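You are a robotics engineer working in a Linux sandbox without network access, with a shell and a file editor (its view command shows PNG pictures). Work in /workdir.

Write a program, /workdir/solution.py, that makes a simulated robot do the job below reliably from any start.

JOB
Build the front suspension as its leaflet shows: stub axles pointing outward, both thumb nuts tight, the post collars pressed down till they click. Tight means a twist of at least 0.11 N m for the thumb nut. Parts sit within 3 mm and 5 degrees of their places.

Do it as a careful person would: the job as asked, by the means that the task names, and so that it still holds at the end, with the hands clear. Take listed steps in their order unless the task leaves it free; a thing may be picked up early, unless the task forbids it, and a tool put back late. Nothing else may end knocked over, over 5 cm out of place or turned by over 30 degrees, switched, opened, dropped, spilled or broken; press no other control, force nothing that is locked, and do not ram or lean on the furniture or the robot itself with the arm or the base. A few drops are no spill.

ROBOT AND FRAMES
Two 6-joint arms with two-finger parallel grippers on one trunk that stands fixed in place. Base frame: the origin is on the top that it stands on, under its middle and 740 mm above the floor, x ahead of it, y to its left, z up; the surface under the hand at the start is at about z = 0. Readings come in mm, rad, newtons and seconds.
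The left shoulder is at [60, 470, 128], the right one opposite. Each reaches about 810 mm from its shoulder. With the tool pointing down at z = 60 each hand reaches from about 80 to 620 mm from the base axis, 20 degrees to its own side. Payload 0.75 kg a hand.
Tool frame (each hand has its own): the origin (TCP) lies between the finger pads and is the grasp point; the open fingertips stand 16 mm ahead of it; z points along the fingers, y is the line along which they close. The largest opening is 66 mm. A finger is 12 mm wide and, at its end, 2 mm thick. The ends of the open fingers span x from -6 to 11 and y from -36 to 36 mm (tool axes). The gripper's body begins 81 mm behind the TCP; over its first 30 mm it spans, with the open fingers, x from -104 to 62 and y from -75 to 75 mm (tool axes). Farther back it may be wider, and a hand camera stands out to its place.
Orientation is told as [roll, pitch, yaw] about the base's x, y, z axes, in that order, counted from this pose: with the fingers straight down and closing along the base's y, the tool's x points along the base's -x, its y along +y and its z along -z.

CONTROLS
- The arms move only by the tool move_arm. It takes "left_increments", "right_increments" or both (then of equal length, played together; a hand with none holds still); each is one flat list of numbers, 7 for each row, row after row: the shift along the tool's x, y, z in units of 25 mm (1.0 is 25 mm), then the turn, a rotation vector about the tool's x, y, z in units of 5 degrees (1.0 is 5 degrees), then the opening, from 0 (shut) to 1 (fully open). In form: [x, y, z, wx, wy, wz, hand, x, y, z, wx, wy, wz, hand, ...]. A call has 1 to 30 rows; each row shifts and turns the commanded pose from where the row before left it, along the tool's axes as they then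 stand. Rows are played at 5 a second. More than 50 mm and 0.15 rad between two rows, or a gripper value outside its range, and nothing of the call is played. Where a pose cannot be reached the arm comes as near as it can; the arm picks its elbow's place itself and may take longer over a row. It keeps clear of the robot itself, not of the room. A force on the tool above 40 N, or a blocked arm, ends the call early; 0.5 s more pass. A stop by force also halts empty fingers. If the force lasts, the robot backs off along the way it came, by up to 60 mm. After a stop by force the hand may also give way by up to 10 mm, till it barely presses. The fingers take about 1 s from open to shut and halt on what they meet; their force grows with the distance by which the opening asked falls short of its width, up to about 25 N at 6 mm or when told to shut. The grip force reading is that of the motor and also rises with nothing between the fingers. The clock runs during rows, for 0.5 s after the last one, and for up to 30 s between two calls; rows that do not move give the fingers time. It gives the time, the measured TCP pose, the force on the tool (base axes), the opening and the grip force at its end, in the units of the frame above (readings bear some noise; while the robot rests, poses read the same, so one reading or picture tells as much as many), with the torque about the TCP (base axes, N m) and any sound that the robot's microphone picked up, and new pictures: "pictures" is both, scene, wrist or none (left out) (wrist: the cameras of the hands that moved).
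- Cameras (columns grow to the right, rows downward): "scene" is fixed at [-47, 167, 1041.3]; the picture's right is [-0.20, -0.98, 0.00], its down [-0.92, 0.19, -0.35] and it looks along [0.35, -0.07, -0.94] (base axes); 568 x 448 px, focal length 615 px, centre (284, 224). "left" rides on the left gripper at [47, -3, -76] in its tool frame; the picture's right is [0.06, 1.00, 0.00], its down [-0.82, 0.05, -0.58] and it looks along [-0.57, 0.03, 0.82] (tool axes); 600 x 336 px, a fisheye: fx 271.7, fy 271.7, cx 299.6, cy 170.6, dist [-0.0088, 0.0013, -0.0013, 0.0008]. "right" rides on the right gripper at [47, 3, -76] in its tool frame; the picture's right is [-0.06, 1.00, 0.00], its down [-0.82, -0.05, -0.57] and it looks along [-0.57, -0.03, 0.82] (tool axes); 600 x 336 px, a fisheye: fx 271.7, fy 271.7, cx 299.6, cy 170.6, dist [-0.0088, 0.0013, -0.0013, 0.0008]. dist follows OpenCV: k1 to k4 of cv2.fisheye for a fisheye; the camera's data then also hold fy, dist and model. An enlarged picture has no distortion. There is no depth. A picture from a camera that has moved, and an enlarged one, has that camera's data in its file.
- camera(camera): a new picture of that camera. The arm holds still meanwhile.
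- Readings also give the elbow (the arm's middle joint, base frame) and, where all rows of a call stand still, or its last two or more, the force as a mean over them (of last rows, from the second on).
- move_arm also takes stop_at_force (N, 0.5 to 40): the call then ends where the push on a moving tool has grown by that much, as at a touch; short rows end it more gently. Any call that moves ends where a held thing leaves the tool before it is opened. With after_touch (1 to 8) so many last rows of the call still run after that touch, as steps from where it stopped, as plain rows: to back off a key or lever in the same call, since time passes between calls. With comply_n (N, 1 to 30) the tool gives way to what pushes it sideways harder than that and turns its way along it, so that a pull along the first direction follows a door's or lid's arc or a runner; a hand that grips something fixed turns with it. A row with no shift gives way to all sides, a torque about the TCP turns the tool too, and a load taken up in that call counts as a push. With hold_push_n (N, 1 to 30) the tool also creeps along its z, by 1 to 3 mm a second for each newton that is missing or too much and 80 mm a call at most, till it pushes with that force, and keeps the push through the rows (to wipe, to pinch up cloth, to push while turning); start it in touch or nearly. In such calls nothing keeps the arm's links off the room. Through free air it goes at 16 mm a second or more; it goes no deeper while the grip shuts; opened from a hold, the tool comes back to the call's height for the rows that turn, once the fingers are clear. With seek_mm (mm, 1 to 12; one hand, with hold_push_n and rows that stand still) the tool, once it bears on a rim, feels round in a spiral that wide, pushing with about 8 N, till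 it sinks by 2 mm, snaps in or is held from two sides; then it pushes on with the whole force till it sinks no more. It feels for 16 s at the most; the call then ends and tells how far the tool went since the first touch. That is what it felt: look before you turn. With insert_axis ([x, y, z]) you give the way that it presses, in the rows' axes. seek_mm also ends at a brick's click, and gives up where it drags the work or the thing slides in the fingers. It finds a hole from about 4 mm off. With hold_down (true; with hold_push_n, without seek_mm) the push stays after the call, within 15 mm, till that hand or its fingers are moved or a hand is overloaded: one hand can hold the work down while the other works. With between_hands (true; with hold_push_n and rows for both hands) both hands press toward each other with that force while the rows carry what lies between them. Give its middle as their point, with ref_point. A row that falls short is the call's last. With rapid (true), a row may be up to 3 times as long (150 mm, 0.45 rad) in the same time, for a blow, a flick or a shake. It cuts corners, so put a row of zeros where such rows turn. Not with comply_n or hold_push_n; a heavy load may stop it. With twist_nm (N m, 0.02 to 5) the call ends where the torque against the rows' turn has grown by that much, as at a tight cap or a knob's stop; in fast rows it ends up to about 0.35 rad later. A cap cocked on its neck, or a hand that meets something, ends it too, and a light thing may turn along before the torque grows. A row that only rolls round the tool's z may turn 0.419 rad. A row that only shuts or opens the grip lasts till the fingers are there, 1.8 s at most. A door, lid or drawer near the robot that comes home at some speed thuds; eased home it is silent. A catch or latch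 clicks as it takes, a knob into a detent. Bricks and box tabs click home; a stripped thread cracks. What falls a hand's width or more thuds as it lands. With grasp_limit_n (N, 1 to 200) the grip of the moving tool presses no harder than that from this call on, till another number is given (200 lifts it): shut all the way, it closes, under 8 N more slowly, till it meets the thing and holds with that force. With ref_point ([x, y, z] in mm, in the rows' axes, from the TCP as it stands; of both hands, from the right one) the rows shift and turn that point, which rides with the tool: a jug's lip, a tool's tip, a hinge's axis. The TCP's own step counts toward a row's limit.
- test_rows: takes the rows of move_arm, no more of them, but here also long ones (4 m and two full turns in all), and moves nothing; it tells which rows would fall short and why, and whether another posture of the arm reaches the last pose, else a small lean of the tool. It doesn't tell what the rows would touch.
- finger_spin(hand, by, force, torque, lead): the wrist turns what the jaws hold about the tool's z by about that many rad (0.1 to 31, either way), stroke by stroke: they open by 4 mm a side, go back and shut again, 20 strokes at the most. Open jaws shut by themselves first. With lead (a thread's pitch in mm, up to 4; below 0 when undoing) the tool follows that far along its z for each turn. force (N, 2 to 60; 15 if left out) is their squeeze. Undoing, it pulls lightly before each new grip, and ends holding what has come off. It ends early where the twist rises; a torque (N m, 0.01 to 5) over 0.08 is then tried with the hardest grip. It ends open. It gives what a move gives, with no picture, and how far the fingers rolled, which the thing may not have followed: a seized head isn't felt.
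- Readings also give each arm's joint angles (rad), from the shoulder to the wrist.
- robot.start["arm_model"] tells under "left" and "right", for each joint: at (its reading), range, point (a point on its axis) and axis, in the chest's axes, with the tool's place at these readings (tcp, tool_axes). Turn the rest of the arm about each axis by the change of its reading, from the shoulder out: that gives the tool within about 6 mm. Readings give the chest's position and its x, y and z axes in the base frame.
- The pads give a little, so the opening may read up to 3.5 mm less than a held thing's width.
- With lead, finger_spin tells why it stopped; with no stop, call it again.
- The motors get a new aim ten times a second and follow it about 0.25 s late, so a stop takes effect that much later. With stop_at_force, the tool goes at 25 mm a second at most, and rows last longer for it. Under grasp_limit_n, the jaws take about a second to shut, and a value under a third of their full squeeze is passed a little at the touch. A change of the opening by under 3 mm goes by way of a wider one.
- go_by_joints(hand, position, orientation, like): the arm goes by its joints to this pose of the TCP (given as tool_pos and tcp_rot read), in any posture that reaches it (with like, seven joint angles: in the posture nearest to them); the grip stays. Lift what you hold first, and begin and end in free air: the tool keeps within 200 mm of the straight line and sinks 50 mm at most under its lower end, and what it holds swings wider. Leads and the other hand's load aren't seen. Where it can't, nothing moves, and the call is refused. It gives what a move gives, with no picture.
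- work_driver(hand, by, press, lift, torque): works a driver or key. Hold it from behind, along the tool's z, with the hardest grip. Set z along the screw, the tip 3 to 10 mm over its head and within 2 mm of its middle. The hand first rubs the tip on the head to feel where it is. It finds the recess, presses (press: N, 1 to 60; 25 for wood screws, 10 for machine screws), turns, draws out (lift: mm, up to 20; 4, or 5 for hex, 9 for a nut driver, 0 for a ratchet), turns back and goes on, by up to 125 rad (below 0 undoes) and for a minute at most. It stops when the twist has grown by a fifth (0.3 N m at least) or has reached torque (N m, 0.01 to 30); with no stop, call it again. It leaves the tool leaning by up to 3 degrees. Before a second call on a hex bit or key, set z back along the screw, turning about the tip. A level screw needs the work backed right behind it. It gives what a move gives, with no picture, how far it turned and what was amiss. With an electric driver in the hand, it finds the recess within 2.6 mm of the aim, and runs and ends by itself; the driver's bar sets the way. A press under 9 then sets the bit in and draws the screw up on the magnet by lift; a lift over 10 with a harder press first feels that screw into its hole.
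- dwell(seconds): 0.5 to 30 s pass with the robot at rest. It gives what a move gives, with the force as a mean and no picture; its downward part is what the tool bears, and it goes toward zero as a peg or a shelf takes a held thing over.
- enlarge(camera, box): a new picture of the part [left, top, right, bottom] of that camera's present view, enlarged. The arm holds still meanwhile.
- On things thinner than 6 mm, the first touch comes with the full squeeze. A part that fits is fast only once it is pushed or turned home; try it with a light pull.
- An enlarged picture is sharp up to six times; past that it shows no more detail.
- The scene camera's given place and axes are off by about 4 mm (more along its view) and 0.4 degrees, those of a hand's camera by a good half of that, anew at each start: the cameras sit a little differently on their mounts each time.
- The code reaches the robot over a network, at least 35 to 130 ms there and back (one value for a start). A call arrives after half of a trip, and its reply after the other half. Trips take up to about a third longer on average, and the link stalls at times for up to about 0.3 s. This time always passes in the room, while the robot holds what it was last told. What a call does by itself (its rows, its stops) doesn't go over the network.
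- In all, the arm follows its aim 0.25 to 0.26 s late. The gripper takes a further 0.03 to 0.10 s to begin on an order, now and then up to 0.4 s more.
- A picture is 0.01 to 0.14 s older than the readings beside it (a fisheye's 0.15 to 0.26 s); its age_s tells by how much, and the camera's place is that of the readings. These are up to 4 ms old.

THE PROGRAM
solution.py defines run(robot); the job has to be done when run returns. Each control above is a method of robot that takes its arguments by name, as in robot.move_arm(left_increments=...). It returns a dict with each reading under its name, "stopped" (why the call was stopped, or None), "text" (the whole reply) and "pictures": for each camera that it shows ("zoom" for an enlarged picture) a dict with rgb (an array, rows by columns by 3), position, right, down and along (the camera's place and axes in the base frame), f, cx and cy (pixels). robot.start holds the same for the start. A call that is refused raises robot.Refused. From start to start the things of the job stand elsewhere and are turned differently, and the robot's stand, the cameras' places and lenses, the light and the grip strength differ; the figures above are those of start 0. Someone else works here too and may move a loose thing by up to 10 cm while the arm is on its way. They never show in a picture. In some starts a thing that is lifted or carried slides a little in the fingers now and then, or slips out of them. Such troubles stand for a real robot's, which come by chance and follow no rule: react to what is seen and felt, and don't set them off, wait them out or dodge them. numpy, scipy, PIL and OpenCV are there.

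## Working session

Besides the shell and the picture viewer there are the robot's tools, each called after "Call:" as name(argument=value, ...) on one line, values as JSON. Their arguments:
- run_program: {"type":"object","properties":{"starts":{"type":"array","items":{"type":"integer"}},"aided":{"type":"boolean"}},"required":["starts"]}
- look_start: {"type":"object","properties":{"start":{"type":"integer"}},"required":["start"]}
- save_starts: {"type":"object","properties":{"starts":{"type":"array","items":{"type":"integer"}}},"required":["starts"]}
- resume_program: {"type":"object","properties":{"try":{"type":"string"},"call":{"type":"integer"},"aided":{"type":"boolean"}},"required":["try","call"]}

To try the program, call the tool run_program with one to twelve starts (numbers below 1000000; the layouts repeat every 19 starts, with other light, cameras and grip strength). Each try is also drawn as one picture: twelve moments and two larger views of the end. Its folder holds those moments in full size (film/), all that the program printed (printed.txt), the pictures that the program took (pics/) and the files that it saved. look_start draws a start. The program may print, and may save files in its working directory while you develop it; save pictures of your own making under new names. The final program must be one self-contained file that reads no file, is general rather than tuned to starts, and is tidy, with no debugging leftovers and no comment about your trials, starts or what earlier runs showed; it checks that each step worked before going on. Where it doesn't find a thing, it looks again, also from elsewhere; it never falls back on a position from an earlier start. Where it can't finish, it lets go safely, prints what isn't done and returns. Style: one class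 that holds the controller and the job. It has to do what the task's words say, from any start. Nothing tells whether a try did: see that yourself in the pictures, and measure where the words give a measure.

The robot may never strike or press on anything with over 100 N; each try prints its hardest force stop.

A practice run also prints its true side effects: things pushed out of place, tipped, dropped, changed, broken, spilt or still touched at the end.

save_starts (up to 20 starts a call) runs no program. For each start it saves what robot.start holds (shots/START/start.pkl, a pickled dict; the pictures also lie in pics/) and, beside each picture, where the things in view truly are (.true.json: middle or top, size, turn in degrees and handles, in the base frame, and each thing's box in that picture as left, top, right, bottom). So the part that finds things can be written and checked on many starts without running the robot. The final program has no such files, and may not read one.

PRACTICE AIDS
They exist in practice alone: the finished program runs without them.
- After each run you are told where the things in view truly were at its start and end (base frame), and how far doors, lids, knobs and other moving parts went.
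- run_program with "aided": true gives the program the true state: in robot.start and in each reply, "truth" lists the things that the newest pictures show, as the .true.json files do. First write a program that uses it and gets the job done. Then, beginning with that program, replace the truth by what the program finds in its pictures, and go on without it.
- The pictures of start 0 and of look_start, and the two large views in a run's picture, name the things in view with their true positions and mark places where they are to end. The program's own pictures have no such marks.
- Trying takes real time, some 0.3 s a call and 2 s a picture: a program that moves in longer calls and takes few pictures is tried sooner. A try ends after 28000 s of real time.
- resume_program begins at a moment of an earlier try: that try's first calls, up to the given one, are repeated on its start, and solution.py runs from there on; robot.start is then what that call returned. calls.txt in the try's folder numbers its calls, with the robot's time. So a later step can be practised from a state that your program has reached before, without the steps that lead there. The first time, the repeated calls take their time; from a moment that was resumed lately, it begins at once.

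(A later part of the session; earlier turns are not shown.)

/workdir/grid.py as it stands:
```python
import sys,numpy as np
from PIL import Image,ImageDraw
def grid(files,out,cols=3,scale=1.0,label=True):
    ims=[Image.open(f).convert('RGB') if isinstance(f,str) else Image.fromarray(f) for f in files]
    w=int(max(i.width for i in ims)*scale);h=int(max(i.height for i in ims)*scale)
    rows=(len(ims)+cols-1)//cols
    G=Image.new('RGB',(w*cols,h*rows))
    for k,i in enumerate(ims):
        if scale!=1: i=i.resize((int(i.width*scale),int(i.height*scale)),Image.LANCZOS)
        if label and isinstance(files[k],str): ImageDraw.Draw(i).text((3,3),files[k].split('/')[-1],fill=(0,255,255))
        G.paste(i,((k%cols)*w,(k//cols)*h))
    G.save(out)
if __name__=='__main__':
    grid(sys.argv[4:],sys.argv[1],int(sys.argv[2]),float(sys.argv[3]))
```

```bash
cd /workdir; cat src/e_ctl.py
```

```text
# ---------------------------------------------------------------- the controller and the job

LEANS = (0, 8, 16, 25, 35)
SURVEY_FRAME = (180, 0, 420, 240)
STANDING = spread(20, 20, 0.8, 0.3, 0.3, 20)


class SuspensionBuilder:
    """Calibrates both arms on the chassis, finds the parts and fits them in the leaflet's order."""

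    def __init__(self, robot):
        self.robot = robot
        self.arms = [arm_of(robot.start, side) for side in ("left", "right")]
        self.reply = robot.start
        self.chassis = None
        self.sightings = []
        self.covariance = np.diag(UNKNOWN_SIGMA ** 2)
        self.steps = leaflet_steps()
        self.parts = [Record(kind=step.kind, place=None, fitted=False) for step in self.steps]
        self.active = None

    # ------------------------------------------------------------ moving

    def call(self, control, **arguments):
        self.reply = getattr(self.robot, control)(**arguments)
        for arm in self.arms:
            angles = np.array(self.reply[arm.side + "_joint angles"])[JOINTS]
            q = solve(arm, tool_pose(self.reply, arm.side), angles)
            arm.q = q if q is not None and np.abs(q - angles).max() < 0.05 else angles
            arm.width = self.reply[arm.side + "_grip_width"]
        return self.reply

    def play(self, arm, commands, **options):
        """Plays one row for each set of joint angles; tells whether all of them were played as given."""
        for first in range(0, len(commands), 30):
            rows = []
            for arm.command in commands[first:first + 30]:
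                aim = chain(arm, arm.command)[0]
                step = twist_of(inv(arm.aim) @ aim)
                rows += [*step[:3] / 25, *step[3:] / rad(5), arm.opening]
                arm.aim = aim
            reply = self.call("move_arm", **{arm.side + "_increments": [float(v) for v in rows]}, **options)
            if reply["stopped"] or "out of reach" in reply["text"]:
                self.assume_rest(arm)
                return False
        return True

    def assume_rest(self, arm):
        """After a control has moved the arm by itself, its command is the measured pose."""
        arm.command = arm.q.copy()
        arm.aim = chain(arm, arm.command)[0]

    def glide(self, arm, waypoints, speed=40.0, rest=0, free=True, **options):
        """Leads the joints through the waypoints, each command ahead by its joint's friction.

        Where the arm comes to rest in free air, it learns that friction.
        """
        way = np.array([arm.q, *waypoints])
        steps = [twist_of(inv(chain(arm, a)[0]) @ chain(arm, b)[0]) for a, b in zip(way, way[1:])]
        lengths = [max(norm(step[:3]) / speed, norm(step[3:]) / 0.125, np.abs(b - a).max() / 0.125, 1e-3)
                   for step, a, b in zip(steps, way, way[1:])]
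        marks = np.r_[0, np.cumsum(lengths)]
        count = int(np.ceil(marks[-1] + 1))
        pace = np.r_[0.5, np.ones(count - 2), 0.5]
        path = np.array([np.interp(np.cumsum(pace) / pace.sum() * marks[-1], marks, column) for column in way.T]).T
        commands, lag, before = [], arm.q - arm.command, arm.q
        for q in path:
            lag = np.clip(lag - 4 * (q - before), *arm.band)
            commands.append(q - lag)
            before = q
        played = self.play(arm, self.split(arm, commands) + commands[-1:] * rest, **options)
        if played and rest and free:
            at_edge = np.abs(arm.band - lag) < 1e-9
            arm.band += np.clip(arm.q - path[-1], -0.01, 0.01) * (0.25 + 0.35 * at_edge) * at_edge.any(0)
            arm.band[1] = np.maximum(arm.band[1], arm.band[0] + 0.002)
        return played

    def guide(self, arm, goal, **options):
        """Leads the tool along a straight line to its true pose."""
        start, way, q = true_tool(arm, arm.q), [], arm.q
        miss = miss_of(goal, start)
        for share in np.linspace(0, 1, int(norm(miss[:3]) / 12) + 2)[1:]:
            q = reach(arm, pose(start[:3, 3] + share * miss[:3], turn(share * miss[3:]) @ start[:3, :3]), q, strict=False)
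            way.append(q)
        return self.glide(arm, way, **options)

    def steer(self, arm, goal, points, across, along, tries=5, free=True):
        """Corrects the tool's pose by the readings till these points of its frame are that near to their places."""
        for attempt in range(tries + 1):
            miss = apply(goal, points) - apply(true_tool(arm, arm.q), points)
            if norm(miss[:, :2], axis=1).max() < across and abs(miss[:, 2].mean()) < along:
                return True
            if attempt < tries:
                self.guide(arm, goal, speed=8, rest=2, free=free)
        return False

    def split(self, arm, commands):
        """The commands, with more between those that lie too far apart for one row."""
        out, before = [], arm.command
        for command in commands:
            step = twist_of(inv(chain(arm, before)[0]) @ chain(arm, command)[0])
            count = int(max(norm(step[:3]) / 48, norm(step[3:]) / 0.145)) + 1
            out += list(np.linspace(before, command, count + 1)[1:])
            before = command
        return out

    def set_opening(self, arm, width, **options):
        arm.opening = float(np.clip(width / OPEN, 0, 1))
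        self.play(arm, [arm.command], **options)

    # ------------------------------------------------------------ keeping clear

    def furniture(self):
        things = [(TRUNK, np.eye(4))] + [(FOOT, pose(arm.points[1] * [1, 1, 0])) for arm in self.arms]
        if self.chassis is not None:
            things += [(LEAFLET, self.chassis), (LEAFLET, pose((self.chassis[0, 3], -645, 0)))]
        return things

    def clutter(self, skip=None):
        """Points on the chassis and on the parts that lie about."""
        clouds = [apply(part.place, part.kind.shape.cloud) for part in self.parts
                  if part is not skip and part.place is not None and all(part is not arm.held for arm in self.arms)]
        if self.chassis is not None:
            clouds.append(apply(self.chassis, CHASSIS.cloud))
        return np.concatenate(clouds + [np.zeros((1, 3))])

    def room(self, tool, width, clutter, load=()):
        """The least distance of the hand and its load from the clutter, the furniture and the walls."""
        shapes = [(PALM, tool), *fingers_at(tool, width), *load]
        least = 50.0
        for shape, place in shapes:
            near = clutter[norm(clutter - apply(place, shape.middle), axis=1) < shape.radius + 20]
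            if len(near):
                least = min(least, distance(shape, place, near).min())
        palm = apply(tool, PALM.point)
        least = min(least, self.arms[0].points[1, 1] + FOOT_RADIUS - np.abs(palm[:, 1]).max(), palm[:, 2].min() - 5)
        hand = np.concatenate([palm] + [apply(place, shape.corners) for shape, place in shapes[1:3]])
        for shape, place in self.furniture():
            least = min(least, distance(shape, place, hand[hand[:, 2] > 60] if shape is LEAFLET else hand).min())
        return least

    def load_of(self, arm, tool):
        return [(arm.held.kind.shape, tool @ arm.grip)] if arm.held else []

    def raised(self, arm, q, height):
        """Waypoints from q straight up, or up and toward mid reach, till hand and load are above this height."""
        tool = true_tool(arm, q)
        lowest = min(apply(place, shape.corners)[:, 2].min()
                     for shape, place in fingers_at(tool, arm.width) + self.load_of(arm, tool))
        inward = (arm.points[1] - tool[:3, 3]) * [1, 1, 0]
        inward = unit(inward) * np.sign(norm(inward) - 400)
        way, pull = [], 0
        rise = max(0.0, height - lowest)
        for up in np.linspace(0, rise, int(np.ceil(rise / 25)) + 1)[1:]:
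            while (found := reach(arm, shifted(tool, Z * up + inward * pull), q)) is None and pull < 150:
                pull += 4
            if found is not None:
                way.append(q := found)
        return way

    def travel(self, arm, goal, rest=0, width=None):
        """Goes to the joint angles by the lowest way that is clear."""
        clutter = self.clutter()
        arm.opening = arm.opening if width is None else width / OPEN
        width = max(arm.width, arm.opening * OPEN)

        def room_at(q):
            tool = true_tool(arm, q)
            return min(self.room(tool, width, clutter, self.load_of(arm, tool)), tool[2, 3] - 8)

        best = None
        near = norm((true_tool(arm, goal) - true_tool(arm, arm.q))[:2, 3]) < 30
        for height in (-100, 30, 65, 115, 170, 230)[0 if near else 2:]:
            up, down = self.raised(arm, arm.q, height), self.raised(arm, goal, height)
            a, b = ([arm.q] + up)[-1], ([goal] + down)[-1]
            ends = min(room_at(arm.q) + 3 * len(up), room_at(goal) + 3 * len(down))
            count = int(np.abs(b - a) @ [20, 20, 20, 8, 8, 5]) + 2
            least = min(room_at(q) for q in np.linspace(a, b, count + 1))
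            if best is None or least > best[0]:
                best = least, up + down[::-1] + [goal]
            if least >= min(14, ends - 0.5):
                break
        return self.glide(arm, best[1], rest=rest)

    def activate(self, arm):
        """Clears the table's middle for this arm."""
        if arm is not self.active:
            self.park(self.arms[arm is self.arms[0]])
            self.active = arm

    def park(self, arm):
        side = np.sign(arm.points[1, 1])
        self.travel(arm, reach(arm, hand_pose((340, 390 * side, 200), side * -0.3)))

    # ------------------------------------------------------------ seeing

    def look(self, arm, points=None, frame=None):
        """An enlarged picture of the points, or of a square of the camera's view, with the arm at rest."""
        focal, centre, size = arm.lens
        if frame is None:
            local = apply(inv(true_tool(arm, arm.q) @ true_mount(arm)), points)
            off = np.arctan2(norm(local[:, :2], axis=1), local[:, 2])
            pixels = centre + focal * unit(local[:, :2]) * off[:, None]
            side = np.clip(np.ptp(pixels, axis=0).max() + 12, 70, 300)
            corner = np.clip((pixels.min(0) + pixels.max(0) - side) / 2, 0, np.array(size) - side)
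            frame = (*corner, *corner + side)
        picture = self.robot.enlarge(camera=arm.side, box=[int(v) for v in frame])["pictures"]["zoom"]
        view = view_of(picture)
        view.arm, view.q = arm, arm.q.copy()
        view.fingers = fingers_at(inv(true_mount(arm)), arm.width)
        return view

    @staticmethod
    def camera_of(view):
        return true_tool(view.arm, view.q) @ true_mount(view.arm)

    def viewpoint(self, arm, target, span, yaw, pitch=0.0, roll=0.0, above=13.0):
        """Joint angles that show the target from this far, so many degrees above the picture's middle."""
        tool = hand_pose((0, 0, 0), yaw, pitch, roll)
        sight = apply(true_mount(arm), span * np.array([0, -np.sin(rad(above)), np.cos(rad(above))]))
        return reach(arm, shifted(tool, target - apply(tool, sight)))

    def heading(self, arm, target):
        return np.arctan2(*(target - arm.points[1])[1::-1])

    # ------------------------------------------------------------ calibrating

    def sighting_rates(self, arm, q):
        """Where the camera should see the chassis, and how that changes with the unknowns."""
        camera, slope = camera_rates(arm, q)
        out = np.zeros((6, len(UNKNOWN_SIGMA)))
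        first = ERRORS * (arm is self.arms[1])
        out[:, first:first + ERRORS] = -adjoint(inv(self.chassis)) @ slope
        out[[0, 1, 5], [-3, -2, -1]] = 1
        return inv(camera) @ self.chassis, out

    def add_sighting(self, view, fit):
        """Adjusts the arms' errors and the chassis's place to all the sightings of the chassis so far."""
        tool = adjoint(inv(fit.place) @ inv(true_mount(view.arm)))
        noise = np.linalg.inv(fit.information) + tool @ np.linalg.inv(spread(.2, .2, .2, .07, .07, .07)) @ tool.T
        self.sightings.append((view.arm, view.q, fit.place, np.linalg.inv(noise)))
        prior = 1 / UNKNOWN_SIGMA ** 2
        for attempt in range(4):
            information = np.diag(prior)
            pull = -prior * np.r_[self.arms[0].error, self.arms[1].error, 0, 0, 0]
            for arm, q, place, weight in self.sightings:
                expected, slope = self.sighting_rates(arm, q)
                miss = twist_of(inv(expected) @ place)
                trust = weight / (1 + miss @ weight @ miss / 30) if attempt > 1 else weight
                information += slope.T @ trust @ slope
                pull += slope.T @ trust @ miss
            self.covariance = np.linalg.inv(information)
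            step = self.covariance @ pull
            self.arms[0].error += step[:ERRORS]
            self.arms[1].error += step[ERRORS:-3]
            self.chassis = self.chassis @ pose((*step[-3:-1], 0), yaw=step[-1])

    def sight_chassis(self, view):
        """Finds the chassis near where it is expected and learns from it; tells whether it was found."""
        place, slope = self.sighting_rates(view.arm, view.q)
        doubt = slope @ self.covariance @ slope.T + np.linalg.inv(spread(.7, .7, .7, .25, .25, .25))
        blur = np.sqrt(np.trace(doubt[:2, :2])) * view.f / place[2, 3]
        start = slide(view, CHASSIS, place, view.fingers, int(min(3 * blur, 140)))[1] if blur > 8 else place
        fit = refine(view, CHASSIS, start, np.linalg.inv(doubt), view.fingers,
                     (30, 20, 14, 10, 7, 5, 4) if blur > 8 else (12, 7, 5, 4), anchor=place)
        fit = refine(view, CHASSIS, fit.place, spread(9, 9, 9, 5, 5, 5), view.fingers, (5, 4))
        if fit.quality > 0.55 and fit.count > 150:
            self.add_sighting(view, fit)
        return fit.quality > 0.55 and fit.count > 150

    def find_chassis(self):
        """Searches the table for the chassis at any turn, from one place after another."""
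        for arm, spot in ((0, (340, 50)), (1, (340, -50)), (0, (420, 200)), (1, (420, -200)), (1, (200, 0))):
            arm, target = self.arms[arm], np.array([*spot, 0.0])
            self.activate(arm)
            self.travel(arm, self.viewpoint(arm, target, 400, self.heading(arm, target), above=17), rest=3)
            view = self.look(arm, frame=(185, 0, 415, 230))
            guesses = [pose(target + [x, y, 0], yaw=yaw)
                       for x, y, yaw in product((0, -70, 70), (0, -70, 70), rad(np.arange(0, 360, 7.5)))]
            fit = hunt(view, self.camera_of(view), CHASSIS, guesses, spread(20, 20, 10, 3, 3, 6), 60, tries=8)
            if fit.quality > 0.5 and fit.count > 200:
                self.chassis = upright(self.camera_of(view) @ fit.place)
                self.add_sighting(view, fit)
                return
        raise RuntimeError("the chassis was not found")

    def calibrate(self, arm):
        """Looks at the chassis from those poses that tell most about the arm's errors."""
        self.activate(arm)
        target, clutter = apply(self.chassis, (-12, 0, 30)), self.clutter()
        choices = []
        for yaw, pitch, roll, span in product(rad([-135, -90, -45, 0, 45, 90, 135]), rad([-22, 0, 22]),
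                                              rad([-22, 0, 22]), (210, 300)):
            q = self.viewpoint(arm, target, span, self.heading(arm, target) + yaw, pitch, roll)
            if q is not None and (tool := true_tool(arm, q))[2, 3] > 135 and self.room(tool, OPEN, clutter) > 25:
                slope = self.sighting_rates(arm, q)[1]
                blur = span / 200
                choices.append((q, slope.T @ spread(.3 * blur, .3 * blur, .4 * blur, .1, .1, .1) @ slope))
        found = 0
        while found < 6:
            if not choices:
                raise RuntimeError(f"the {arm.side} camera does not see the chassis clearly")
            gains = [np.linalg.slogdet(np.eye(len(information)) + self.covariance @ information)[1] - 0.7 * np.abs(q - arm.q).max()
                     for q, information in choices]
            self.travel(arm, choices.pop(int(np.argmax(gains)))[0], rest=3)
            found += self.sight_chassis(self.look(arm, apply(self.chassis, 1.15 * CHASSIS.corners)))
```

```bash
cd /workdir; cat src/f_find.py src/g_hold.py
```

```text
    # ------------------------------------------------------------ finding the parts

    def fixtures(self, camera):
        """The chassis with its parts and the furniture, in a camera's frame."""
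        built = [(part.kind.shape, part.place) for part in self.parts if part.fitted]
        return [(shape, inv(camera) @ place) for shape, place in [(CHASSIS, self.chassis), *built, *self.furniture()]]

    def outlooks(self, arm, span, yaw, cells):
        """Joint angles from which to look over the arm's side of the table, and the cells that each shows."""
        focal, centre, _ = arm.lens
        view = Record(f=focal * 0.93, centre=centre - SURVEY_FRAME[:2], size=np.array([240, 240]))
        side, clutter = np.sign(arm.points[1, 1]), self.clutter()
        for x, y in product(range(30, 600, 85), range(10, 450, 85)):
            target = np.array([x, y * side, 0.0])
            for pitch in rad([20, 10, 0, 30, -10]):
                q = self.viewpoint(arm, target, span, self.heading(arm, target) + yaw, pitch, above=12)
                if q is not None and self.room(true_tool(arm, q), OPEN, clutter) > 25:
                    back = inv(true_tool(arm, q) @ true_mount(arm))
                    fingers = fingers_at(inv(true_mount(arm)), OPEN)
                    shown = [visible(view, apply(back, cells + [*corner, 0]), fingers) for corner in circle(40, count=5)]
                    yield arm, q, np.all(shown, 0) & (norm(apply(back, cells), axis=1) < 1.3 * span)
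                    break

    def survey(self, around=None):
        """Looks over the table, from one side after another, till no part is missing."""
        cells = np.array([(x, y, 0.0) for x, y in product(range(-50, 620, 25), range(-400, 500, 25))])
        cells = cells[np.all([distance(shape, place, cells + Z * 3) > 10 for shape, place in self.fixtures(np.eye(4))], 0)]
        for span, yaw in ((370, 0.0), (300, 0.8), (300, -0.8)):
            worth = np.exp(-norm(cells - (self.chassis[:3, 3] if around is None else around), axis=1)
                           / (300 if around is None else 60))
            choices = [choice for arm in self.arms for choice in self.outlooks(arm, span, yaw, cells)]
            while any(part.place is None for part in self.parts):
                arm, q, shown = max(choices, key=lambda c: worth @ c[2] / (3 + np.abs(c[1] - c[0].q).max()
                                                                           + (c[0] is not self.active)))
                if np.count_nonzero(worth * shown) < 4:
                    break
                worth[shown] = 0
                self.activate(arm)
                self.travel(arm, q, rest=3, width=OPEN)
                self.take_stock(self.look(arm, frame=SURVEY_FRAME))
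            else:
                return

    def take_stock(self, view):
        """Strikes out the parts that are gone from their places in this picture and enters those that are new."""
        camera = self.camera_of(view)
        others = view.fingers + self.fixtures(camera)
        spots = [cv2.minEnclosingCircle(points[:, :2].astype(np.float32)) for points in patches(view, camera, others)]

        def in_view(kind, place):
            return visible(view, apply(inv(camera) @ place, kind.shape.cloud), others).mean() > 0.95

        def covers(part, middle, radius):
            return norm(apply(part.place, part.kind.middle)[:2] - middle) + radius < part.kind.radius + \
                0.6 * part.kind.height + 8

        for part in self.loose():
            if in_view(part.kind, part.place) and not any(covers(part, middle, 0) for middle, _ in spots):
                part.place = None
        for middle, radius in spots:
            if any(covers(part, middle, radius) for part in self.parts if part.place is not None):
                continue
            found = [(*self.recognise(view, kind, middle, radius), kind) for kind in KINDS
                     if 0.6 * kind.radius < radius < kind.radius + 0.6 * kind.height + 8]
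            quality, place, kind = max(found, key=lambda item: item[0], default=(0, None, None))
            if quality and in_view(kind, place):
                for part in [part for part in self.parts if part.kind is kind and part.place is None][:1]:
                    part.place = place

    def recognise(self, view, kind, middle, radius):
        """How well a part of this kind, at any turn, explains the edges in this circle on the table, and its place."""
        camera = self.camera_of(view)
        guesses = [pose((*middle, 0), yaw=yaw) @ pose(-kind.middle) for yaw in rad(np.arange(0, kind.likeness or 1, 7.5))]
        fit = hunt(view, camera, kind.shape, guesses, STANDING, 6 + kind.height / 2 + max(0, radius - kind.radius))
        good = fit.quality > kind.clarity and looks_like(kind, tint_of(view, kind.shape, fit.place))
        return fit.quality * good, upright(camera @ fit.place)

    def loose(self):
        """The parts that are known to lie on the table."""
        return [part for part in self.parts if part.place is not None and not part.fitted
                and all(part is not arm.held for arm in self.arms)]

    # ------------------------------------------------------------ choosing how to hold a part

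    def strain(self, arm, tool, rise, width, clutter):
        """How awkward it is to come down by the rise to this pose with the fingers that far apart."""
        low = reach(arm, tool)
        high = None if low is None else reach(arm, shifted(tool, Z * rise), low)
        room = -9 if high is None else self.room(tool, width, clutter)
        if room < 0.8:
            return np.inf
        return max(0, 6 - room) / 2 + max(0, 0.8 - high[2]) * 4 + max(0, abs(low[5]) - 1.6) + tilt_of(tool @ pose(rotation=DOWN)) * 6

    def easiest(self, arm, hold, place, rise, clutter, slack):
        """The least strain, and the tool's pose, for holding a part so at any of its like turns at this place."""
        tools = [place @ spin @ hold.tool for spin in turns_of(hold.kind, 20)]
        return min(((self.strain(arm, tool, rise, hold.width + slack, clutter), tool) for tool in tools),
                   key=lambda item: item[0])

    def plan(self, part, step):
        """The first move of a part toward its seat: arm, hold, tool pose, and a stop on the table if it needs one."""
        kind, clutter = part.kind, self.clutter(skip=part)
        picks, fits = [], []
        for lean in LEANS:
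            for arm, hold in product(self.arms, holds_of(kind, lean)):
                cost, tool = self.easiest(arm, hold, part.place, hold.clear, clutter, 11)
                pick = Record(arm=arm, hold=hold, tool=tool, cost=cost + hold.cost, stop=None)
                fit = Record(arm=arm, hold=hold, cost=np.inf)
                if hold.cost == 0 and lean <= (0 if kind is NUT else 16):
                    fit.cost = self.easiest(arm, hold, self.seat_of(step), step.entry + 6, clutter, 3)[0]
                picks.append(pick)
                fits.append(fit)
            pick, fit = min(zip(picks, fits), key=lambda pair: pair[0].cost + 2 * pair[1].cost)
            best = min(fit.cost for fit in fits)
            if pick.cost + 2 * fit.cost < 2.5 + lean / 2:
                break
        if pick.cost + 2 * fit.cost < min(pick.cost for pick in picks) + 2 * best + 6:
            return pick
        return self.plan_stop(part, clutter, sorted(picks, key=lambda pick: pick.cost)[:4],
                              [fit for fit in fits if fit.cost < best + 0.5])

    def plan_stop(self, part, clutter, picks, fits):
        """Finds a free place on the table where one of these picks can leave a part for one of these fits."""
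        kind, best = part.kind, None
        spots = [np.array([x, y, 0.0]) for x, y in product(range(130, 420, 20), range(-300, 301, 20))]
        spots = [spot for spot in spots if norm((clutter - spot)[:, :2], axis=1).min() > kind.radius + 16
                 and all(distance(shape, place, spot[None]) > kind.radius + 16 for shape, place in self.furniture())]
        for pick, fit in product(picks, fits[:3]):
            def stretch(spot):
                return sum(max(abs(norm((spot - arm.points[1])[:2]) - 400), 60) ** 2 for arm in (pick.arm, fit.arm))
            for spot in sorted(spots, key=stretch)[:40:4] if pick.cost < np.inf else []:
                for yaw in rad(np.arange(0, kind.likeness or 1, 30)):
                    stop = pose(spot, yaw=yaw) @ pose(-kind.middle)
                    cost, tool = self.easiest(pick.arm, pick.hold, stop, pick.hold.clear, clutter, 8)
                    if cost < np.inf:
                        cost += pick.cost + self.easiest(fit.arm, fit.hold, stop, fit.hold.clear, clutter, 11)[0]
                    if cost < (best.total if best else np.inf):
                        best = Record(**{**vars(pick), "stop": tool @ inv(pick.hold.tool), "total": cost})
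                if best and best.total < 2 * picks[0].cost + fit.cost + 1.5:
                    return best
        return best

    def seat_of(self, step):
        return (step.base.part.place if step.base else self.chassis) @ step.seat
```

```bash
cd /workdir; cat src/h_job.py dev/hooks.py dev/x_build.py dev/x_nut2.py dev/x_col.py
```

```text
    # ------------------------------------------------------------ picking up and putting down

    def inspect(self, arm, part):
        """Measures a loose part's place in a close picture; tells whether it is there."""
        kind = part.kind
        view = self.look(arm, surround(kind, part.place, 8))
        camera = self.camera_of(view)
        guesses = [turned(part.place, Z * rad(yaw), apply(part.place, kind.middle))
                   for yaw in ((0, -7, 7) if kind.likeness else (0,))]
        fit = hunt(view, camera, kind.shape, guesses, STANDING, 9)
        good = fit.quality > 0.8 * kind.clarity and looks_like(kind, tint_of(view, kind.shape, fit.place))
        self.note('inspect', kind.name, fit.quality, tint_of(view, kind.shape, fit.place), twist_of(inv(part.place) @ camera @ fit.place) * [1, 1, 1, 57, 57, 57])
        if good:
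            part.place = upright(camera @ grounded(camera, fit.place))
        return good

    def pick(self, part, move):
        """Takes a part from the table as planned; tells whether it is in the hand."""
        arm, hold = move.arm, move.hold
        self.activate(arm)
        grip = inv(move.tool) @ part.place
        low = reach(arm, move.tool)
        self.travel(arm, self.raised(arm, low, part.kind.height + 35)[-1], rest=3, width=min(OPEN, hold.width + 30))
        if not self.inspect(arm, part):
            part.place = None
            return False
        tool = part.place @ inv(grip)
        arm.opening = (hold.width + 11) / OPEN
        self.guide(arm, shifted(tool, Z * hold.clear), speed=15, rest=2)
        self.steer(arm, shifted(tool, Z * hold.clear), TIPS[None], 0.8, 1.5, tries=2)
        self.guide(arm, tool, speed=6, rest=2, free=False)
        self.steer(arm, tool, TIPS[None], 0.8, 0.7, tries=2, free=False)
        self.set_opening(arm, 0)
        self.note('grasp', arm.width, twist_of(inv(tool) @ true_tool(arm, arm.q)) * [1, 1, 1, 57, 57, 57], self.reply[arm.side + '_gripper_force'])
        middle = apply(inv(grip), TIPS)
        arm.grip = shifted(grip, (apply(inv(true_tool(arm, arm.q)) @ part.place, middle) - TIPS) * [1, 0, 1])
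        arm.held = part
        self.glide(arm, self.raised(arm, arm.q, 25), speed=12, rest=3)
        self.sight_grip(self.look(arm, surround(part.kind, true_tool(arm, arm.q) @ arm.grip, 5)))
        return True

    def sight_grip(self, view):
        """Measures how the part sits in the fingers."""
        arm = view.arm
        kind, back = arm.held.kind, inv(true_mount(arm))
        to_tool = adjoint(pose(-TIPS) @ arm.grip)
        prior = to_tool.T @ spread(1.5, 0.4, 0.8, 1.0, 2.5, 1.0) @ to_tool
        fit = refine(view, kind.shape, back @ arm.grip, prior, view.fingers, (20, 12, 7, 5, 4))
        self.note('grip', kind.name, fit.quality, fit.count, to_tool @ twist_of(inv(back @ arm.grip) @ fit.place) * [1, 1, 1, 57, 57, 57])
        arm.grip = inv(back) @ fit.place
        return fit.quality

    def let_go(self, arm, rise):
        """Opens the fingers a little and lifts them straight off the part."""
        part = arm.held
        part.place = true_tool(arm, arm.q) @ arm.grip
        self.set_opening(arm, arm.width + 7)
        arm.held = None
        self.glide(arm, self.raised(arm, arm.q, rise), speed=12, rest=3)

    def put_down(self, arm, place):
        part = arm.held
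        tool = place @ inv(arm.grip)
        self.travel(arm, self.raised(arm, reach(arm, tool, strict=False), 15)[-1], rest=2)
        self.guide(arm, shifted(tool, -Z), speed=5, rest=2, free=False)
        self.let_go(arm, part.kind.height + 15)
        part.place = upright(part.place)

    # ------------------------------------------------------------ fitting

    def sight_seat(self, view, step):
        """The seat's place as this picture shows it."""
        arm, camera = view.arm, self.camera_of(view)
        back = inv(camera)
        held = [(arm.held.kind.shape, inv(true_mount(arm)) @ arm.grip)] if arm.held else []
        built = [part for part in self.parts if part.fitted]
        others = view.fingers + held + [(part.kind.shape, back @ part.place) for part in built]
        fit = refine(view, CHASSIS, back @ self.chassis, spread(.6, .6, .5, .2, .2, .25), others, (10, 6, 4, 4))
        drift = camera @ fit.place @ inv(self.chassis)
        self.note('chassis', fit.quality, fit.count, twist_of(inv(back @ self.chassis) @ fit.place) * [1, 1, 1, 57, 57, 57])
        if step.base:
            base = step.base.part
            others = view.fingers + held + [(part.kind.shape, back @ drift @ part.place) for part in built if part is not base]
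            fit = refine(view, base.kind.shape, back @ drift @ base.place, spread(.3, .3, .3, .4, .4, 1), others, (10, 6, 4, 4))
            self.note('base', fit.quality, fit.count, twist_of(inv(back @ drift @ base.place) @ fit.place) * [1, 1, 1, 57, 57, 57])
            base.place = inv(drift) @ camera @ fit.place
        return drift @ self.seat_of(step)

    def engage(self, arm, tool):
        """Brings the holes over the pins' tips at this pose of the tool and a little way on to them."""
        holes = apply(arm.grip, arm.held.kind.shape.holes)
        for offset in [(0, 0), *circle(1.0, count=6), *circle(2.0, count=10)]:
            goal = shifted(tool, [*offset, 0])
            self.guide(arm, shifted(goal, Z * 6), speed=8, rest=2)
            self.guide(arm, shifted(goal, Z * 3), speed=8, rest=2)
            self.steer(arm, shifted(goal, Z * 2.5), holes, 0.4, 1.2, tries=4)
            before = (apply(true_tool(arm, arm.q), holes) - apply(tool, holes)).ravel()
            self.guide(arm, shifted(goal, -Z * 5), speed=3, rest=2, free=False)
            after = apply(true_tool(arm, arm.q), holes) - apply(tool, holes)
            self.note('engage', before, after.ravel(), self.reply[arm.side + '_mean force'])
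            if after[:, 2].mean() < -3:
                return True
        return False

    def mount(self, arm, step):
        """Threads the part in the hand on to its pins and lowers it to its seat."""
        part, clutter = arm.held, self.clutter()
        kind, seat = part.kind, self.seat_of(step)
        spin = min(turns_of(kind, 10), key=lambda spin: self.strain(arm, seat @ spin @ inv(arm.grip), step.entry + 6,
                                                                    arm.width + 3, clutter))
        tool = seat @ spin @ inv(arm.grip)
        hover = shifted(tool, Z * (step.entry + 10) - 10 * unit(tool[:3, 0] * [1, 1, 0]))
        q = reach(arm, hover)
        if q is None:
            q = reach(arm, shifted(tool, Z * (step.entry + 6)), strict=False)
        self.travel(arm, q, rest=3)
        self.sight_grip(self.look(arm, surround(kind, true_tool(arm, arm.q) @ arm.grip, 5)))
        seat = self.sight_seat(self.look(arm, np.r_[apply(self.chassis, CHASSIS.corners), apply(seat, kind.shape.corners)]), step)
        tool = seat @ spin @ inv(arm.grip)
        if not self.engage(arm, shifted(tool, Z * step.entry)):
            raise RuntimeError(f"the {kind.name} does not go on")
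        if kind is NUT:
            return self.tighten(arm, step, tool)
        self.guide(arm, shifted(tool, -Z * 2), speed=4, rest=2, free=False)
        self.note('down', twist_of(inv(seat @ spin) @ true_tool(arm, arm.q) @ arm.grip) * [1, 1, 1, 57, 57, 57], self.reply[arm.side + '_mean force'])
        self.let_go(arm, seat[2, 3] + step.entry + 8)
        part.place, part.fitted, step.part = self.seat_of(step) @ spin, True, part
        self.check(arm, step)

    def check(self, arm, step):
        part = step.part
        view = self.look(arm, surround(part.kind, part.place, 12))
        back = inv(self.camera_of(view))
        others = view.fingers + [(other.kind.shape, back @ other.place) for other in self.parts if other.fitted and other is not part]
        fit = refine(view, part.kind.shape, back @ part.place, spread(1, 1, 1, 1, 1, 2), others, (14, 8, 5, 4))
        self.note('check', fit.quality, fit.count, twist_of(inv(back @ part.place) @ fit.place) * [1, 1, 1, 57, 57, 57])

    def do(self, step):
        for attempt in range(6):
            if not any(part.kind is step.kind for part in self.loose()):
                self.survey()
            seat = self.seat_of(step)
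            part = min((part for part in self.loose() if part.kind is step.kind), key=lambda part: norm(part.place[:3, 3] - seat[:3, 3]))
            move = self.plan(part, step)
            where = part.place[:3, 3]
            self.note('plan', step.kind.name, where, move.arm.side, move.cost, move.stop is not None)
            if not self.pick(part, move):
                self.survey(where)
            elif move.stop is not None:
                self.put_down(move.arm, move.stop)
            else:
                return self.mount(move.arm, step)

import pickle, time, os, glob
np.set_printoptions(precision=2, suppress=True, linewidth=250)
LOG = open('log.txt', 'w')
T0 = time.time()
def say(*a):
    print('%4.0f %3.0f c%d v%d' % (B.reply['time_s'], time.process_time(), B.robot.n, len(B.views) - 1), *['%.2f' % x if isinstance(x, float) else x for x in a], file=LOG, flush=True)
class Counter:
    def __init__(self, robot): self.r, self.n, self.start, self.Refused = robot, 0, robot.start, robot.Refused
    def __getattr__(self, name):
        def f(**a):
            self.n += 1
            return getattr(self.r, name)(**a)
        return f
class Dev(SuspensionBuilder):
    views = []
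    tag = ''
    def note(self, *a): say(*a)
    def look(self, arm, points=None, frame=None):
        v = super().look(arm, points, frame)
        v.n = len(self.views)
        self.views.append(dict(side=arm.side, q=v.q, f=v.f, centre=v.centre, width=arm.width, tag=self.tag, error=arm.error.copy(),
                               held=arm.held and arm.held.kind.name, grip=arm.grip, chassis=self.chassis, call=self.robot.n,
                               parts=[(p.kind.name, p.place, p.fitted) for p in self.parts]))
        return v
    def call(self, control, **a):
        r = super().call(control, **a)
        if r['stopped'] or 'out of reach' in r['text']: say('STOP', control, r['stopped'], [l for l in r['text'].split('\n') if 'reach' in l])
        snd = [l for l in r['text'].split('\n') if any(w in l.lower() for w in ('sound', 'click', 'thud', 'crack', 'microph', 'heard'))]
        if snd: say('SOUND', snd, {k: v for k, v in r.items() if 'sound' in k})
        return r
    moves = []
    def glide(self, arm, waypoints, **o):
        rec = dict(side=arm.side, q0=arm.q.copy(), c0=arm.command.copy(), band=arm.band.copy(), goal=np.array(waypoints[-1]) if len(waypoints) else None, o=o, n=self.robot.n + 1, tag=self.tag, held=bool(arm.held))
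        r = super().glide(arm, waypoints, **o)
        self.moves.append({**rec, 'q1': arm.q.copy(), 'c1': arm.command.copy(), 'F': self.reply[arm.side + '_force'], 'T': self.reply[arm.side + '_torque']})
        return r
    def state(self):
        ix = lambda x, L: next((k for k, y in enumerate(L) if y is x), None)
        return dict(arms=[{**a.__dict__, 'held': ix(a.held, self.parts)} for a in self.arms], chassis=self.chassis, cov=self.covariance,
                    sight=[(a.side, q, p, w) for a, q, p, w in self.sightings], parts=[{k: v for k, v in p.__dict__.items() if k != 'kind'} for p in self.parts],
                    steps=[ix(s.part, self.parts) for s in self.steps], active=ix(self.active, self.arms))
    def save(self):
        os.makedirs('st', exist_ok=True); pickle.dump(self.state(), open('st/%d.pkl' % self.robot.n, 'wb')); say('SAVED')
    def restore(self, f):
        d = pickle.load(open(f, 'rb')); self.robot.n = int(os.path.basename(f)[:-4])
        self.arms = [Record(**{**a, 'held': None if a['held'] is None else self.parts[a['held']]}) for a in d['arms']]
        self.chassis, self.covariance = d['chassis'], d['cov']
        self.sightings = [(self.arms[s == 'right'], q, p, w) for s, q, p, w in d['sight']]
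        for p, e in zip(self.parts, d['parts']): p.__dict__.update(e)
        for s, k in zip(self.steps, d['steps']): s.part = None if k is None else self.parts[k]
        self.active = None if d['active'] is None else self.arms[d['active']]
    def dump(self):
        pickle.dump(dict(moves=self.moves, views=self.views, arms=[{k: v for k, v in a.__dict__.items() if k != 'held'} for a in self.arms], chassis=self.chassis,
                         sight=[(a.side, q, p, w) for a, q, p, w in self.sightings]), open('dump.pkl', 'wb'))
    def report(self):
        for arm in self.arms:
            say(arm.side, 'off', np.degrees(arm.error[:6]), 'cam', arm.error[6:9], np.degrees(arm.error[9:12]), 'foot', arm.error[12:15], np.degrees(arm.error[15:]))
        say('chassis', self.chassis[:2, 3], np.degrees(yaw_of(self.chassis)))
        E = np.array([twist_of(inv(self.sighting_rates(a, q)[0]) @ p) for a, q, p, w in self.sightings])
        say('resid', np.sqrt((E ** 2).mean(0)) * [1, 1, 1, 57, 57, 57], 'max', abs(E[:, :3]).max())
def main(robot, body, state=None):
    global B
    if state:
        start = robot.start; robot.start = pickle.load(open('/workdir/shots/0/start.pkl', 'rb'))
    B = Dev(Counter(robot))
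    if state:
        B.restore(state); B.reply = robot.start = start
    try:
        body(B)
    finally:
        B.dump(); print('wall %.0f cpu %.0f' % (time.time() - T0, time.process_time()))
def body(b):
    b.find_chassis()
    for arm in b.arms: b.calibrate(arm)
    b.report(); b.tag = 'survey'
    b.survey(); say('missing', [p.kind.name for p in b.parts if p.place is None]); b.tag = ''
    for step in b.steps[:11]:
        b.save(); b.do(step)
    b.save()
def run(robot): main(robot, body)
def body(b):
    arm = b.arms[0]; step = b.steps[11]; seat = b.seat_of(step); E5 = np.eye(6)[5]
    def show(tag):
        t = true_tool(arm, arm.q)
        say(tag, 'pos', apply(inv(seat) @ t, arm.grip[:3, 3]), 'q5 %.3f' % arm.q[5], 'lag', ((arm.q - arm.command) * 1000).round(), 'T', b.reply['left_torque'][2], arm.width, b.reply['left_gripper_force'])
        return norm(apply(inv(seat) @ t, arm.grip[:3, 3])[:2])
    def roll(by, n, **o):
        return b.play(arm, [arm.command + E5 * by * k / n for k in range(1, n + 1)] + [arm.command + E5 * by] * 1, **o)
    def ease():
        b.play(arm, [np.r_[(arm.q - arm.band.mean(0))[:5], arm.command[5]]] * 2)
    sense = -1
    ease(); b.set_opening(arm, 0, grasp_limit_n=200); show('shut'); b.look(arm, surround(NUT, seat, 6))
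    for tw in (0.02, 0.04, 0.06, 0.08, 0.1, 0.12, 0.14, 0.16, 0.18, 0.2, 0.23, 0.26, 0.3):
        done = roll(sense * 0.5, 20, twist_nm=tw)
        if show('tw %.2f' % tw) > 3: break
        b.look(arm, surround(NUT, seat, 6))
    b.save()
def run(robot): main(robot, body, '/workdir/runs/018_start35/st/440.pkl')
def body(b):
    arm = b.arms[0]; step = b.steps[11]; part = arm.held
    b.play(arm, [arm.command], grasp_limit_n=200)
    b.let_go(arm, 110); part.place, part.fitted, step.part = b.seat_of(step), True, part
    for step in b.steps[13:16]:
        b.do(step); b.save()
    arm = b.active; seat = b.seat_of(step)
    def show(tag):
        t = true_tool(arm, arm.q); r = b.reply
        say(tag, 'tips', apply(inv(seat) @ t, TIPS), 'tilt', np.degrees(turn_of(t @ inv(tool))), 'lag', ((arm.q - arm.command) * 1000).round(), 'F', r[arm.side + '_mean force'], arm.width)
    t = true_tool(arm, arm.q); tool = hand_pose((0, 0, 0), yaw_of(t) + np.pi); tool = shifted(tool, seat[:3, 3] + Z * 10 - apply(tool, TIPS))
    arm.opening = 9.5 / OPEN
    b.guide(arm, shifted(tool, Z * 20), speed=8, rest=3); b.steer(arm, shifted(tool, Z * 18), TIPS[None], 0.6, 1.5); show('over'); b.save()
    b.look(arm, surround(COLLAR, seat, 12))
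    b.guide(arm, shifted(tool, Z * 2), speed=4, rest=3, free=False); show('near')
    b.look(arm, surround(COLLAR, seat, 12)); base = arm.command.copy(); rec = []
    for d in range(3, 31, 3):
        q = reach(arm, shifted(tool, Z * (2 - d)), arm.q, strict=False) - reach(arm, shifted(tool, Z * 2), arm.q, strict=False)
        b.play(arm, [base + q] * 3); show('push %d' % d); rec.append((arm.q.copy(), arm.command.copy(), b.reply[arm.side + '_mean force'], b.reply[arm.side + '_torque']))
        if 'click' in b.reply['text'] or d % 9 == 0: b.look(arm, surround(COLLAR, seat, 12))
        if 'click' in b.reply['text']: say(b.reply['text'].split('\n')[-3:], [k for k in b.reply if not k.startswith(('left', 'right'))]); break
    pickle.dump(rec, open('push.pkl', 'wb'))
    b.play(arm, [base] * 3); show('back')
    b.guide(arm, shifted(tool, Z * 20), speed=8, rest=3); b.look(arm, surround(COLLAR, seat, 12)); b.save()
def run(robot): main(robot, body, '/workdir/runs/018_start35/st/440.pkl')
```

View /workdir/start0/pics/000_scene.png

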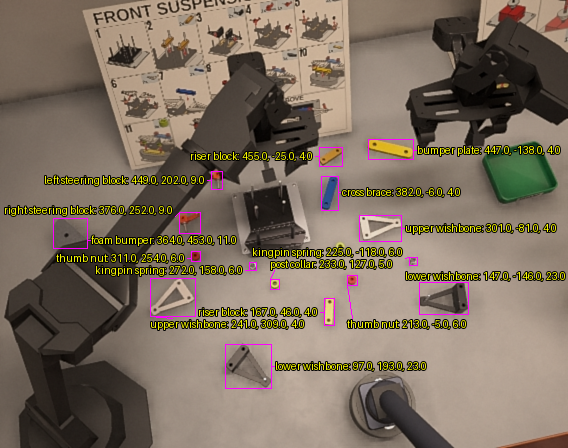

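```bash
cd /workdir; ls; ls runs; ls shots/0 shots/0/pics; cat shots/0/pics/000_scene.true.json | head -c 5000; cat lib.py | head -60; cat leaf2.py
```

```text
an11.py
an11b.py
an7.py
an7b.py
an7c.py
an9.py
det.py
det2.py
det3.py
det4.py
dev
findch.py
fit_c7.py
fitf.py
fitp.py
fitp2.py
grid.py
leaf.py
leaf2.py
lib.py
mk.sh
models.py
mos.py
old
pics
rect.py
runs
shots
solution.py
spr.py
spr2.py
src
start0
tmp
002_start1
003_start0
004_start0
005_start0
005_start2
006_start0
006_start2
007_start0
007_start13
007_start2
007_start5
007_start7
008_start13
008_start2
008_start5
008_start7
009_start11
009_start2
009_start7
010_start2
010_start7
011_start0
011_start11
011_start14
012_start0
012_start5
013_start20
013_start22
013_start23
013_start26
013_start27
013_start30
013_start31
013_start32
013_start33
013_start35
013_start36
013_start37
014_start22
014_start31
014_start35
014_start36
015_start35
016_start35
017_start35
018_start35
019_start35
020_start35
021_start35
shots/0:
pics
start.pkl

shots/0/pics:
000_left.json
000_left.png
000_left.true.json
000_right.json
000_right.png
000_right.true.json
000_scene.json
000_scene.png
000_scene.true.json
{"time_s": 0.0, "things": [{"name": "riser block", "centre": [455.0, -25.0, 4.0], "size": [14.0, 46.0, 8.0], "yaw": -156.0, "tilt": 0, "foot_top_z": [0.0, 8.0], "box": [319, 147, 342, 166]}, {"name": "lower wishbone", "centre": [97.0, 193.0, 23.0], "size": [72.0, 46.0, 45.0], "yaw": -140.0, "tilt": 0, "foot_top_z": [0.0, 45.0], "box": [225, 344, 271, 388]}, {"name": "left steering block", "centre": [449.0, 202.0, 9.0], "size": [36.0, 38.0, 17.0], "yaw": -7.0, "tilt": 0, "foot_top_z": [0.0, 17.0], "box": [211, 171, 222, 189]}, {"name": "kingpin spring", "centre": [272.0, 158.0, 6.0], "size": [12.0, 12.0, 12.0], "yaw": 146.0, "tilt":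 0, "foot_top_z": [0.0, 12.0], "box": [249, 262, 256, 270]}, {"name": "upper wishbone", "centre": [241.0, 309.0, 4.0], "size": [72.0, 46.0, 8.0], "yaw": 114.0, "tilt": 0, "foot_top_z": [0.0, 8.0], "box": [150, 278, 195, 316]}, {"name": "riser block", "centre": [167.0, 46.0, 4.0], "size": [14.0, 46.0, 8.0], "yaw": 73.0, "tilt": 0, "foot_top_z": [0.0, 8.0], "box": [324, 298, 334, 325]}, {"name": "lower wishbone", "centre": [147.0, -146.0, 23.0], "size": [72.0, 46.0, 45.0], "yaw": 80.0, "tilt": 0, "foot_top_z": [0.0, 45.0], "box": [419, 282, 468, 314]}, {"name": "right steering block", "centre": [376.0, 252.0, 9.0], "size": [36.0, 38.0, 17.0], "yaw": -177.0, "tilt": 0, "foot_top_z": [0.0, 17.0], "box": [179, 212, 200, 233]}, {"name": "kingpin spring", "centre": [225.0, -118.0, 6.0], "size": [12.0, 12.0, 12.0], "yaw": 126.0, "tilt": 0, "foot_top_z": [0.0, 12.0], "box": [409, 257, 417, 265]}, {"name": "upper wishbone", "centre": [301.0, -81.0, 4.0], "size": [72.0, 46.0, 8.0], "yaw": -94.0, "tilt": 0, "foot_top_z": [0.0, 8.0], "box": [359, 215, 401, 241]}, {"name": "cross brace", "centre": [382.0, -6.0, 4.0], "size": [66.0, 16.0, 8.0], "yaw": 152.0, "tilt": 0, "foot_top_z": [0.0, 8.0], "box": [321, 176, 338, 210]}, {"name": "foam bumper", "centre": [364.0, 453.0, 11.0], "size": [126.0, 42.0, 22.0], "yaw": -143.0, "tilt": 0, "foot_top_z": [0.0, 22.0], "box": [53, 218, 87, 248]}, {"name": "bumper plate", "centre": [447.0, -138.0, 4.0], "size": [84.0, 20.0, 8.0], "yaw": 63.0, "tilt": 0, "foot_top_z": [0.0, 8.0], "box": [368, 139, 413, 159]}, {"name": "thumb nut", "centre": [311.0, 254.0, 6.0], "size": [15.0, 15.0, 11.0], "yaw": 179.0, "tilt": 0, "foot_top_z": [0.0, 11.0], "box": [191, 251, 200, 261]}, {"name": "post collar", "centre": [233.0, 127.0, 5.0], "size": [14.0, 14.0, 10.0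], "yaw": 0.0, "tilt": 0, "foot_top_z": [0.0, 10.0], "box": [270, 279, 279, 289]}, {"name": "thumb nut", "centre": [213.0, -5.0, 6.0], "size": [15.0, 15.0, 11.0], "yaw": -18.0, "tilt": 0, "foot_top_z": [0.0, 11.0], "box": [347, 275, 357, 285]}]}import os,glob,pickle,json
os.environ.setdefault('OMP_NUM_THREADS','1')
open('/workdir/tmp/all.py','w').write(_s:=''.join(open(f).read() for f in sorted(glob.glob('/workdir/src/*.py')))); exec(compile(_s,'/workdir/tmp/all.py','exec'))
from PIL import Image
np.set_printoptions(precision=2,suppress=True,linewidth=220)
def loadpic(f):
    d=json.load(open(f.replace('.png','.json')));d['rgb']=np.array(Image.open(f).convert('RGB'));return d
def load(run):
    d=pickle.load(open(run+'/dump.pkl','rb')); R=Record(**d); R.arms={a['side']:Record(**{'held':None,**a}) for a in d['arms']}
    R.files=sorted(glob.glob(run+'/pics/*zoom.png')); return R
def getview(R,k):
    p=loadpic(R.files[k]); v=view_of(p); m=R.views[k]; v.rgb=p['rgb']; v.arm=R.arms[m['side']]; v.q=m['q']; v.meta=m
    v.fingers=fingers_at(inv(true_mount(v.arm)),m['width']); v.camera=true_tool(v.arm,v.q)@true_mount(v.arm); return v
def draw(v,items,scale=2):
    im=cv2.resize(v.rgb,None,fx=scale,fy=scale,interpolation=cv2.INTER_CUBIC)
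    for k,it in enumerate(items):
        sh,pl=it[:2]; oth=it[2] if len(it)>2 else ()
        seen,px,n,w=trace(v,sh,pl,oth)
        for p,ww in zip((px+0.5)*scale-0.5,w):
            if ww>0.1: cv2.circle(im,(int(round(p[0])),int(round(p[1]))),0 if scale<2 else 1,[(0,255,0),(255,0,255),(0,255,255),(255,255,0)][k%4],-1)
    return im
from det import *
from grid import grid
ims=[]
for s,run in ((8,'runs/013_start27'),(14,'runs/013_start33'),(1,'runs/013_start20'),(11,'runs/013_start30')):
    R=load(run); p=loadpic(f'shots/{s}/pics/000_scene.png'); v=view_of(p); v.rgb=p['rgb']; v.fingers=[]
    cam=pose(p['position'],Rotation.from_matrix(np.array([p['right'],p['down'],p['along']]).T).as_matrix()); res=[]
    for lean in (45,50,55,60,65,70):
      for L in (280,297,320):
        sh=union([prism(box(0,L,-208,208),-1,0,frame=pose(rotation=turn(-Y*rad(lean))),gap=8)])
        f=hunt(v,cam,sh,[R.chassis@pose((130,-8,0),yaw=rad(a)) for a in (-3,-1.5,0,1.5,3)],STANDING,40,tries=3)
        q=inv(R.chassis)@cam@f.place; res.append((f.quality,lean,L,q[:2,3].round(),round(np.degrees(yaw_of(q)),1),sh,f.place))
    res.sort(key=lambda r:-r[0]); print(s,[(round(r[0],2),)+r[1:5] for r in res[:4]]); ims.append(draw(v,[res[0][5:]],1))
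grid(ims,'tmp/g.png',2,1.0)
```

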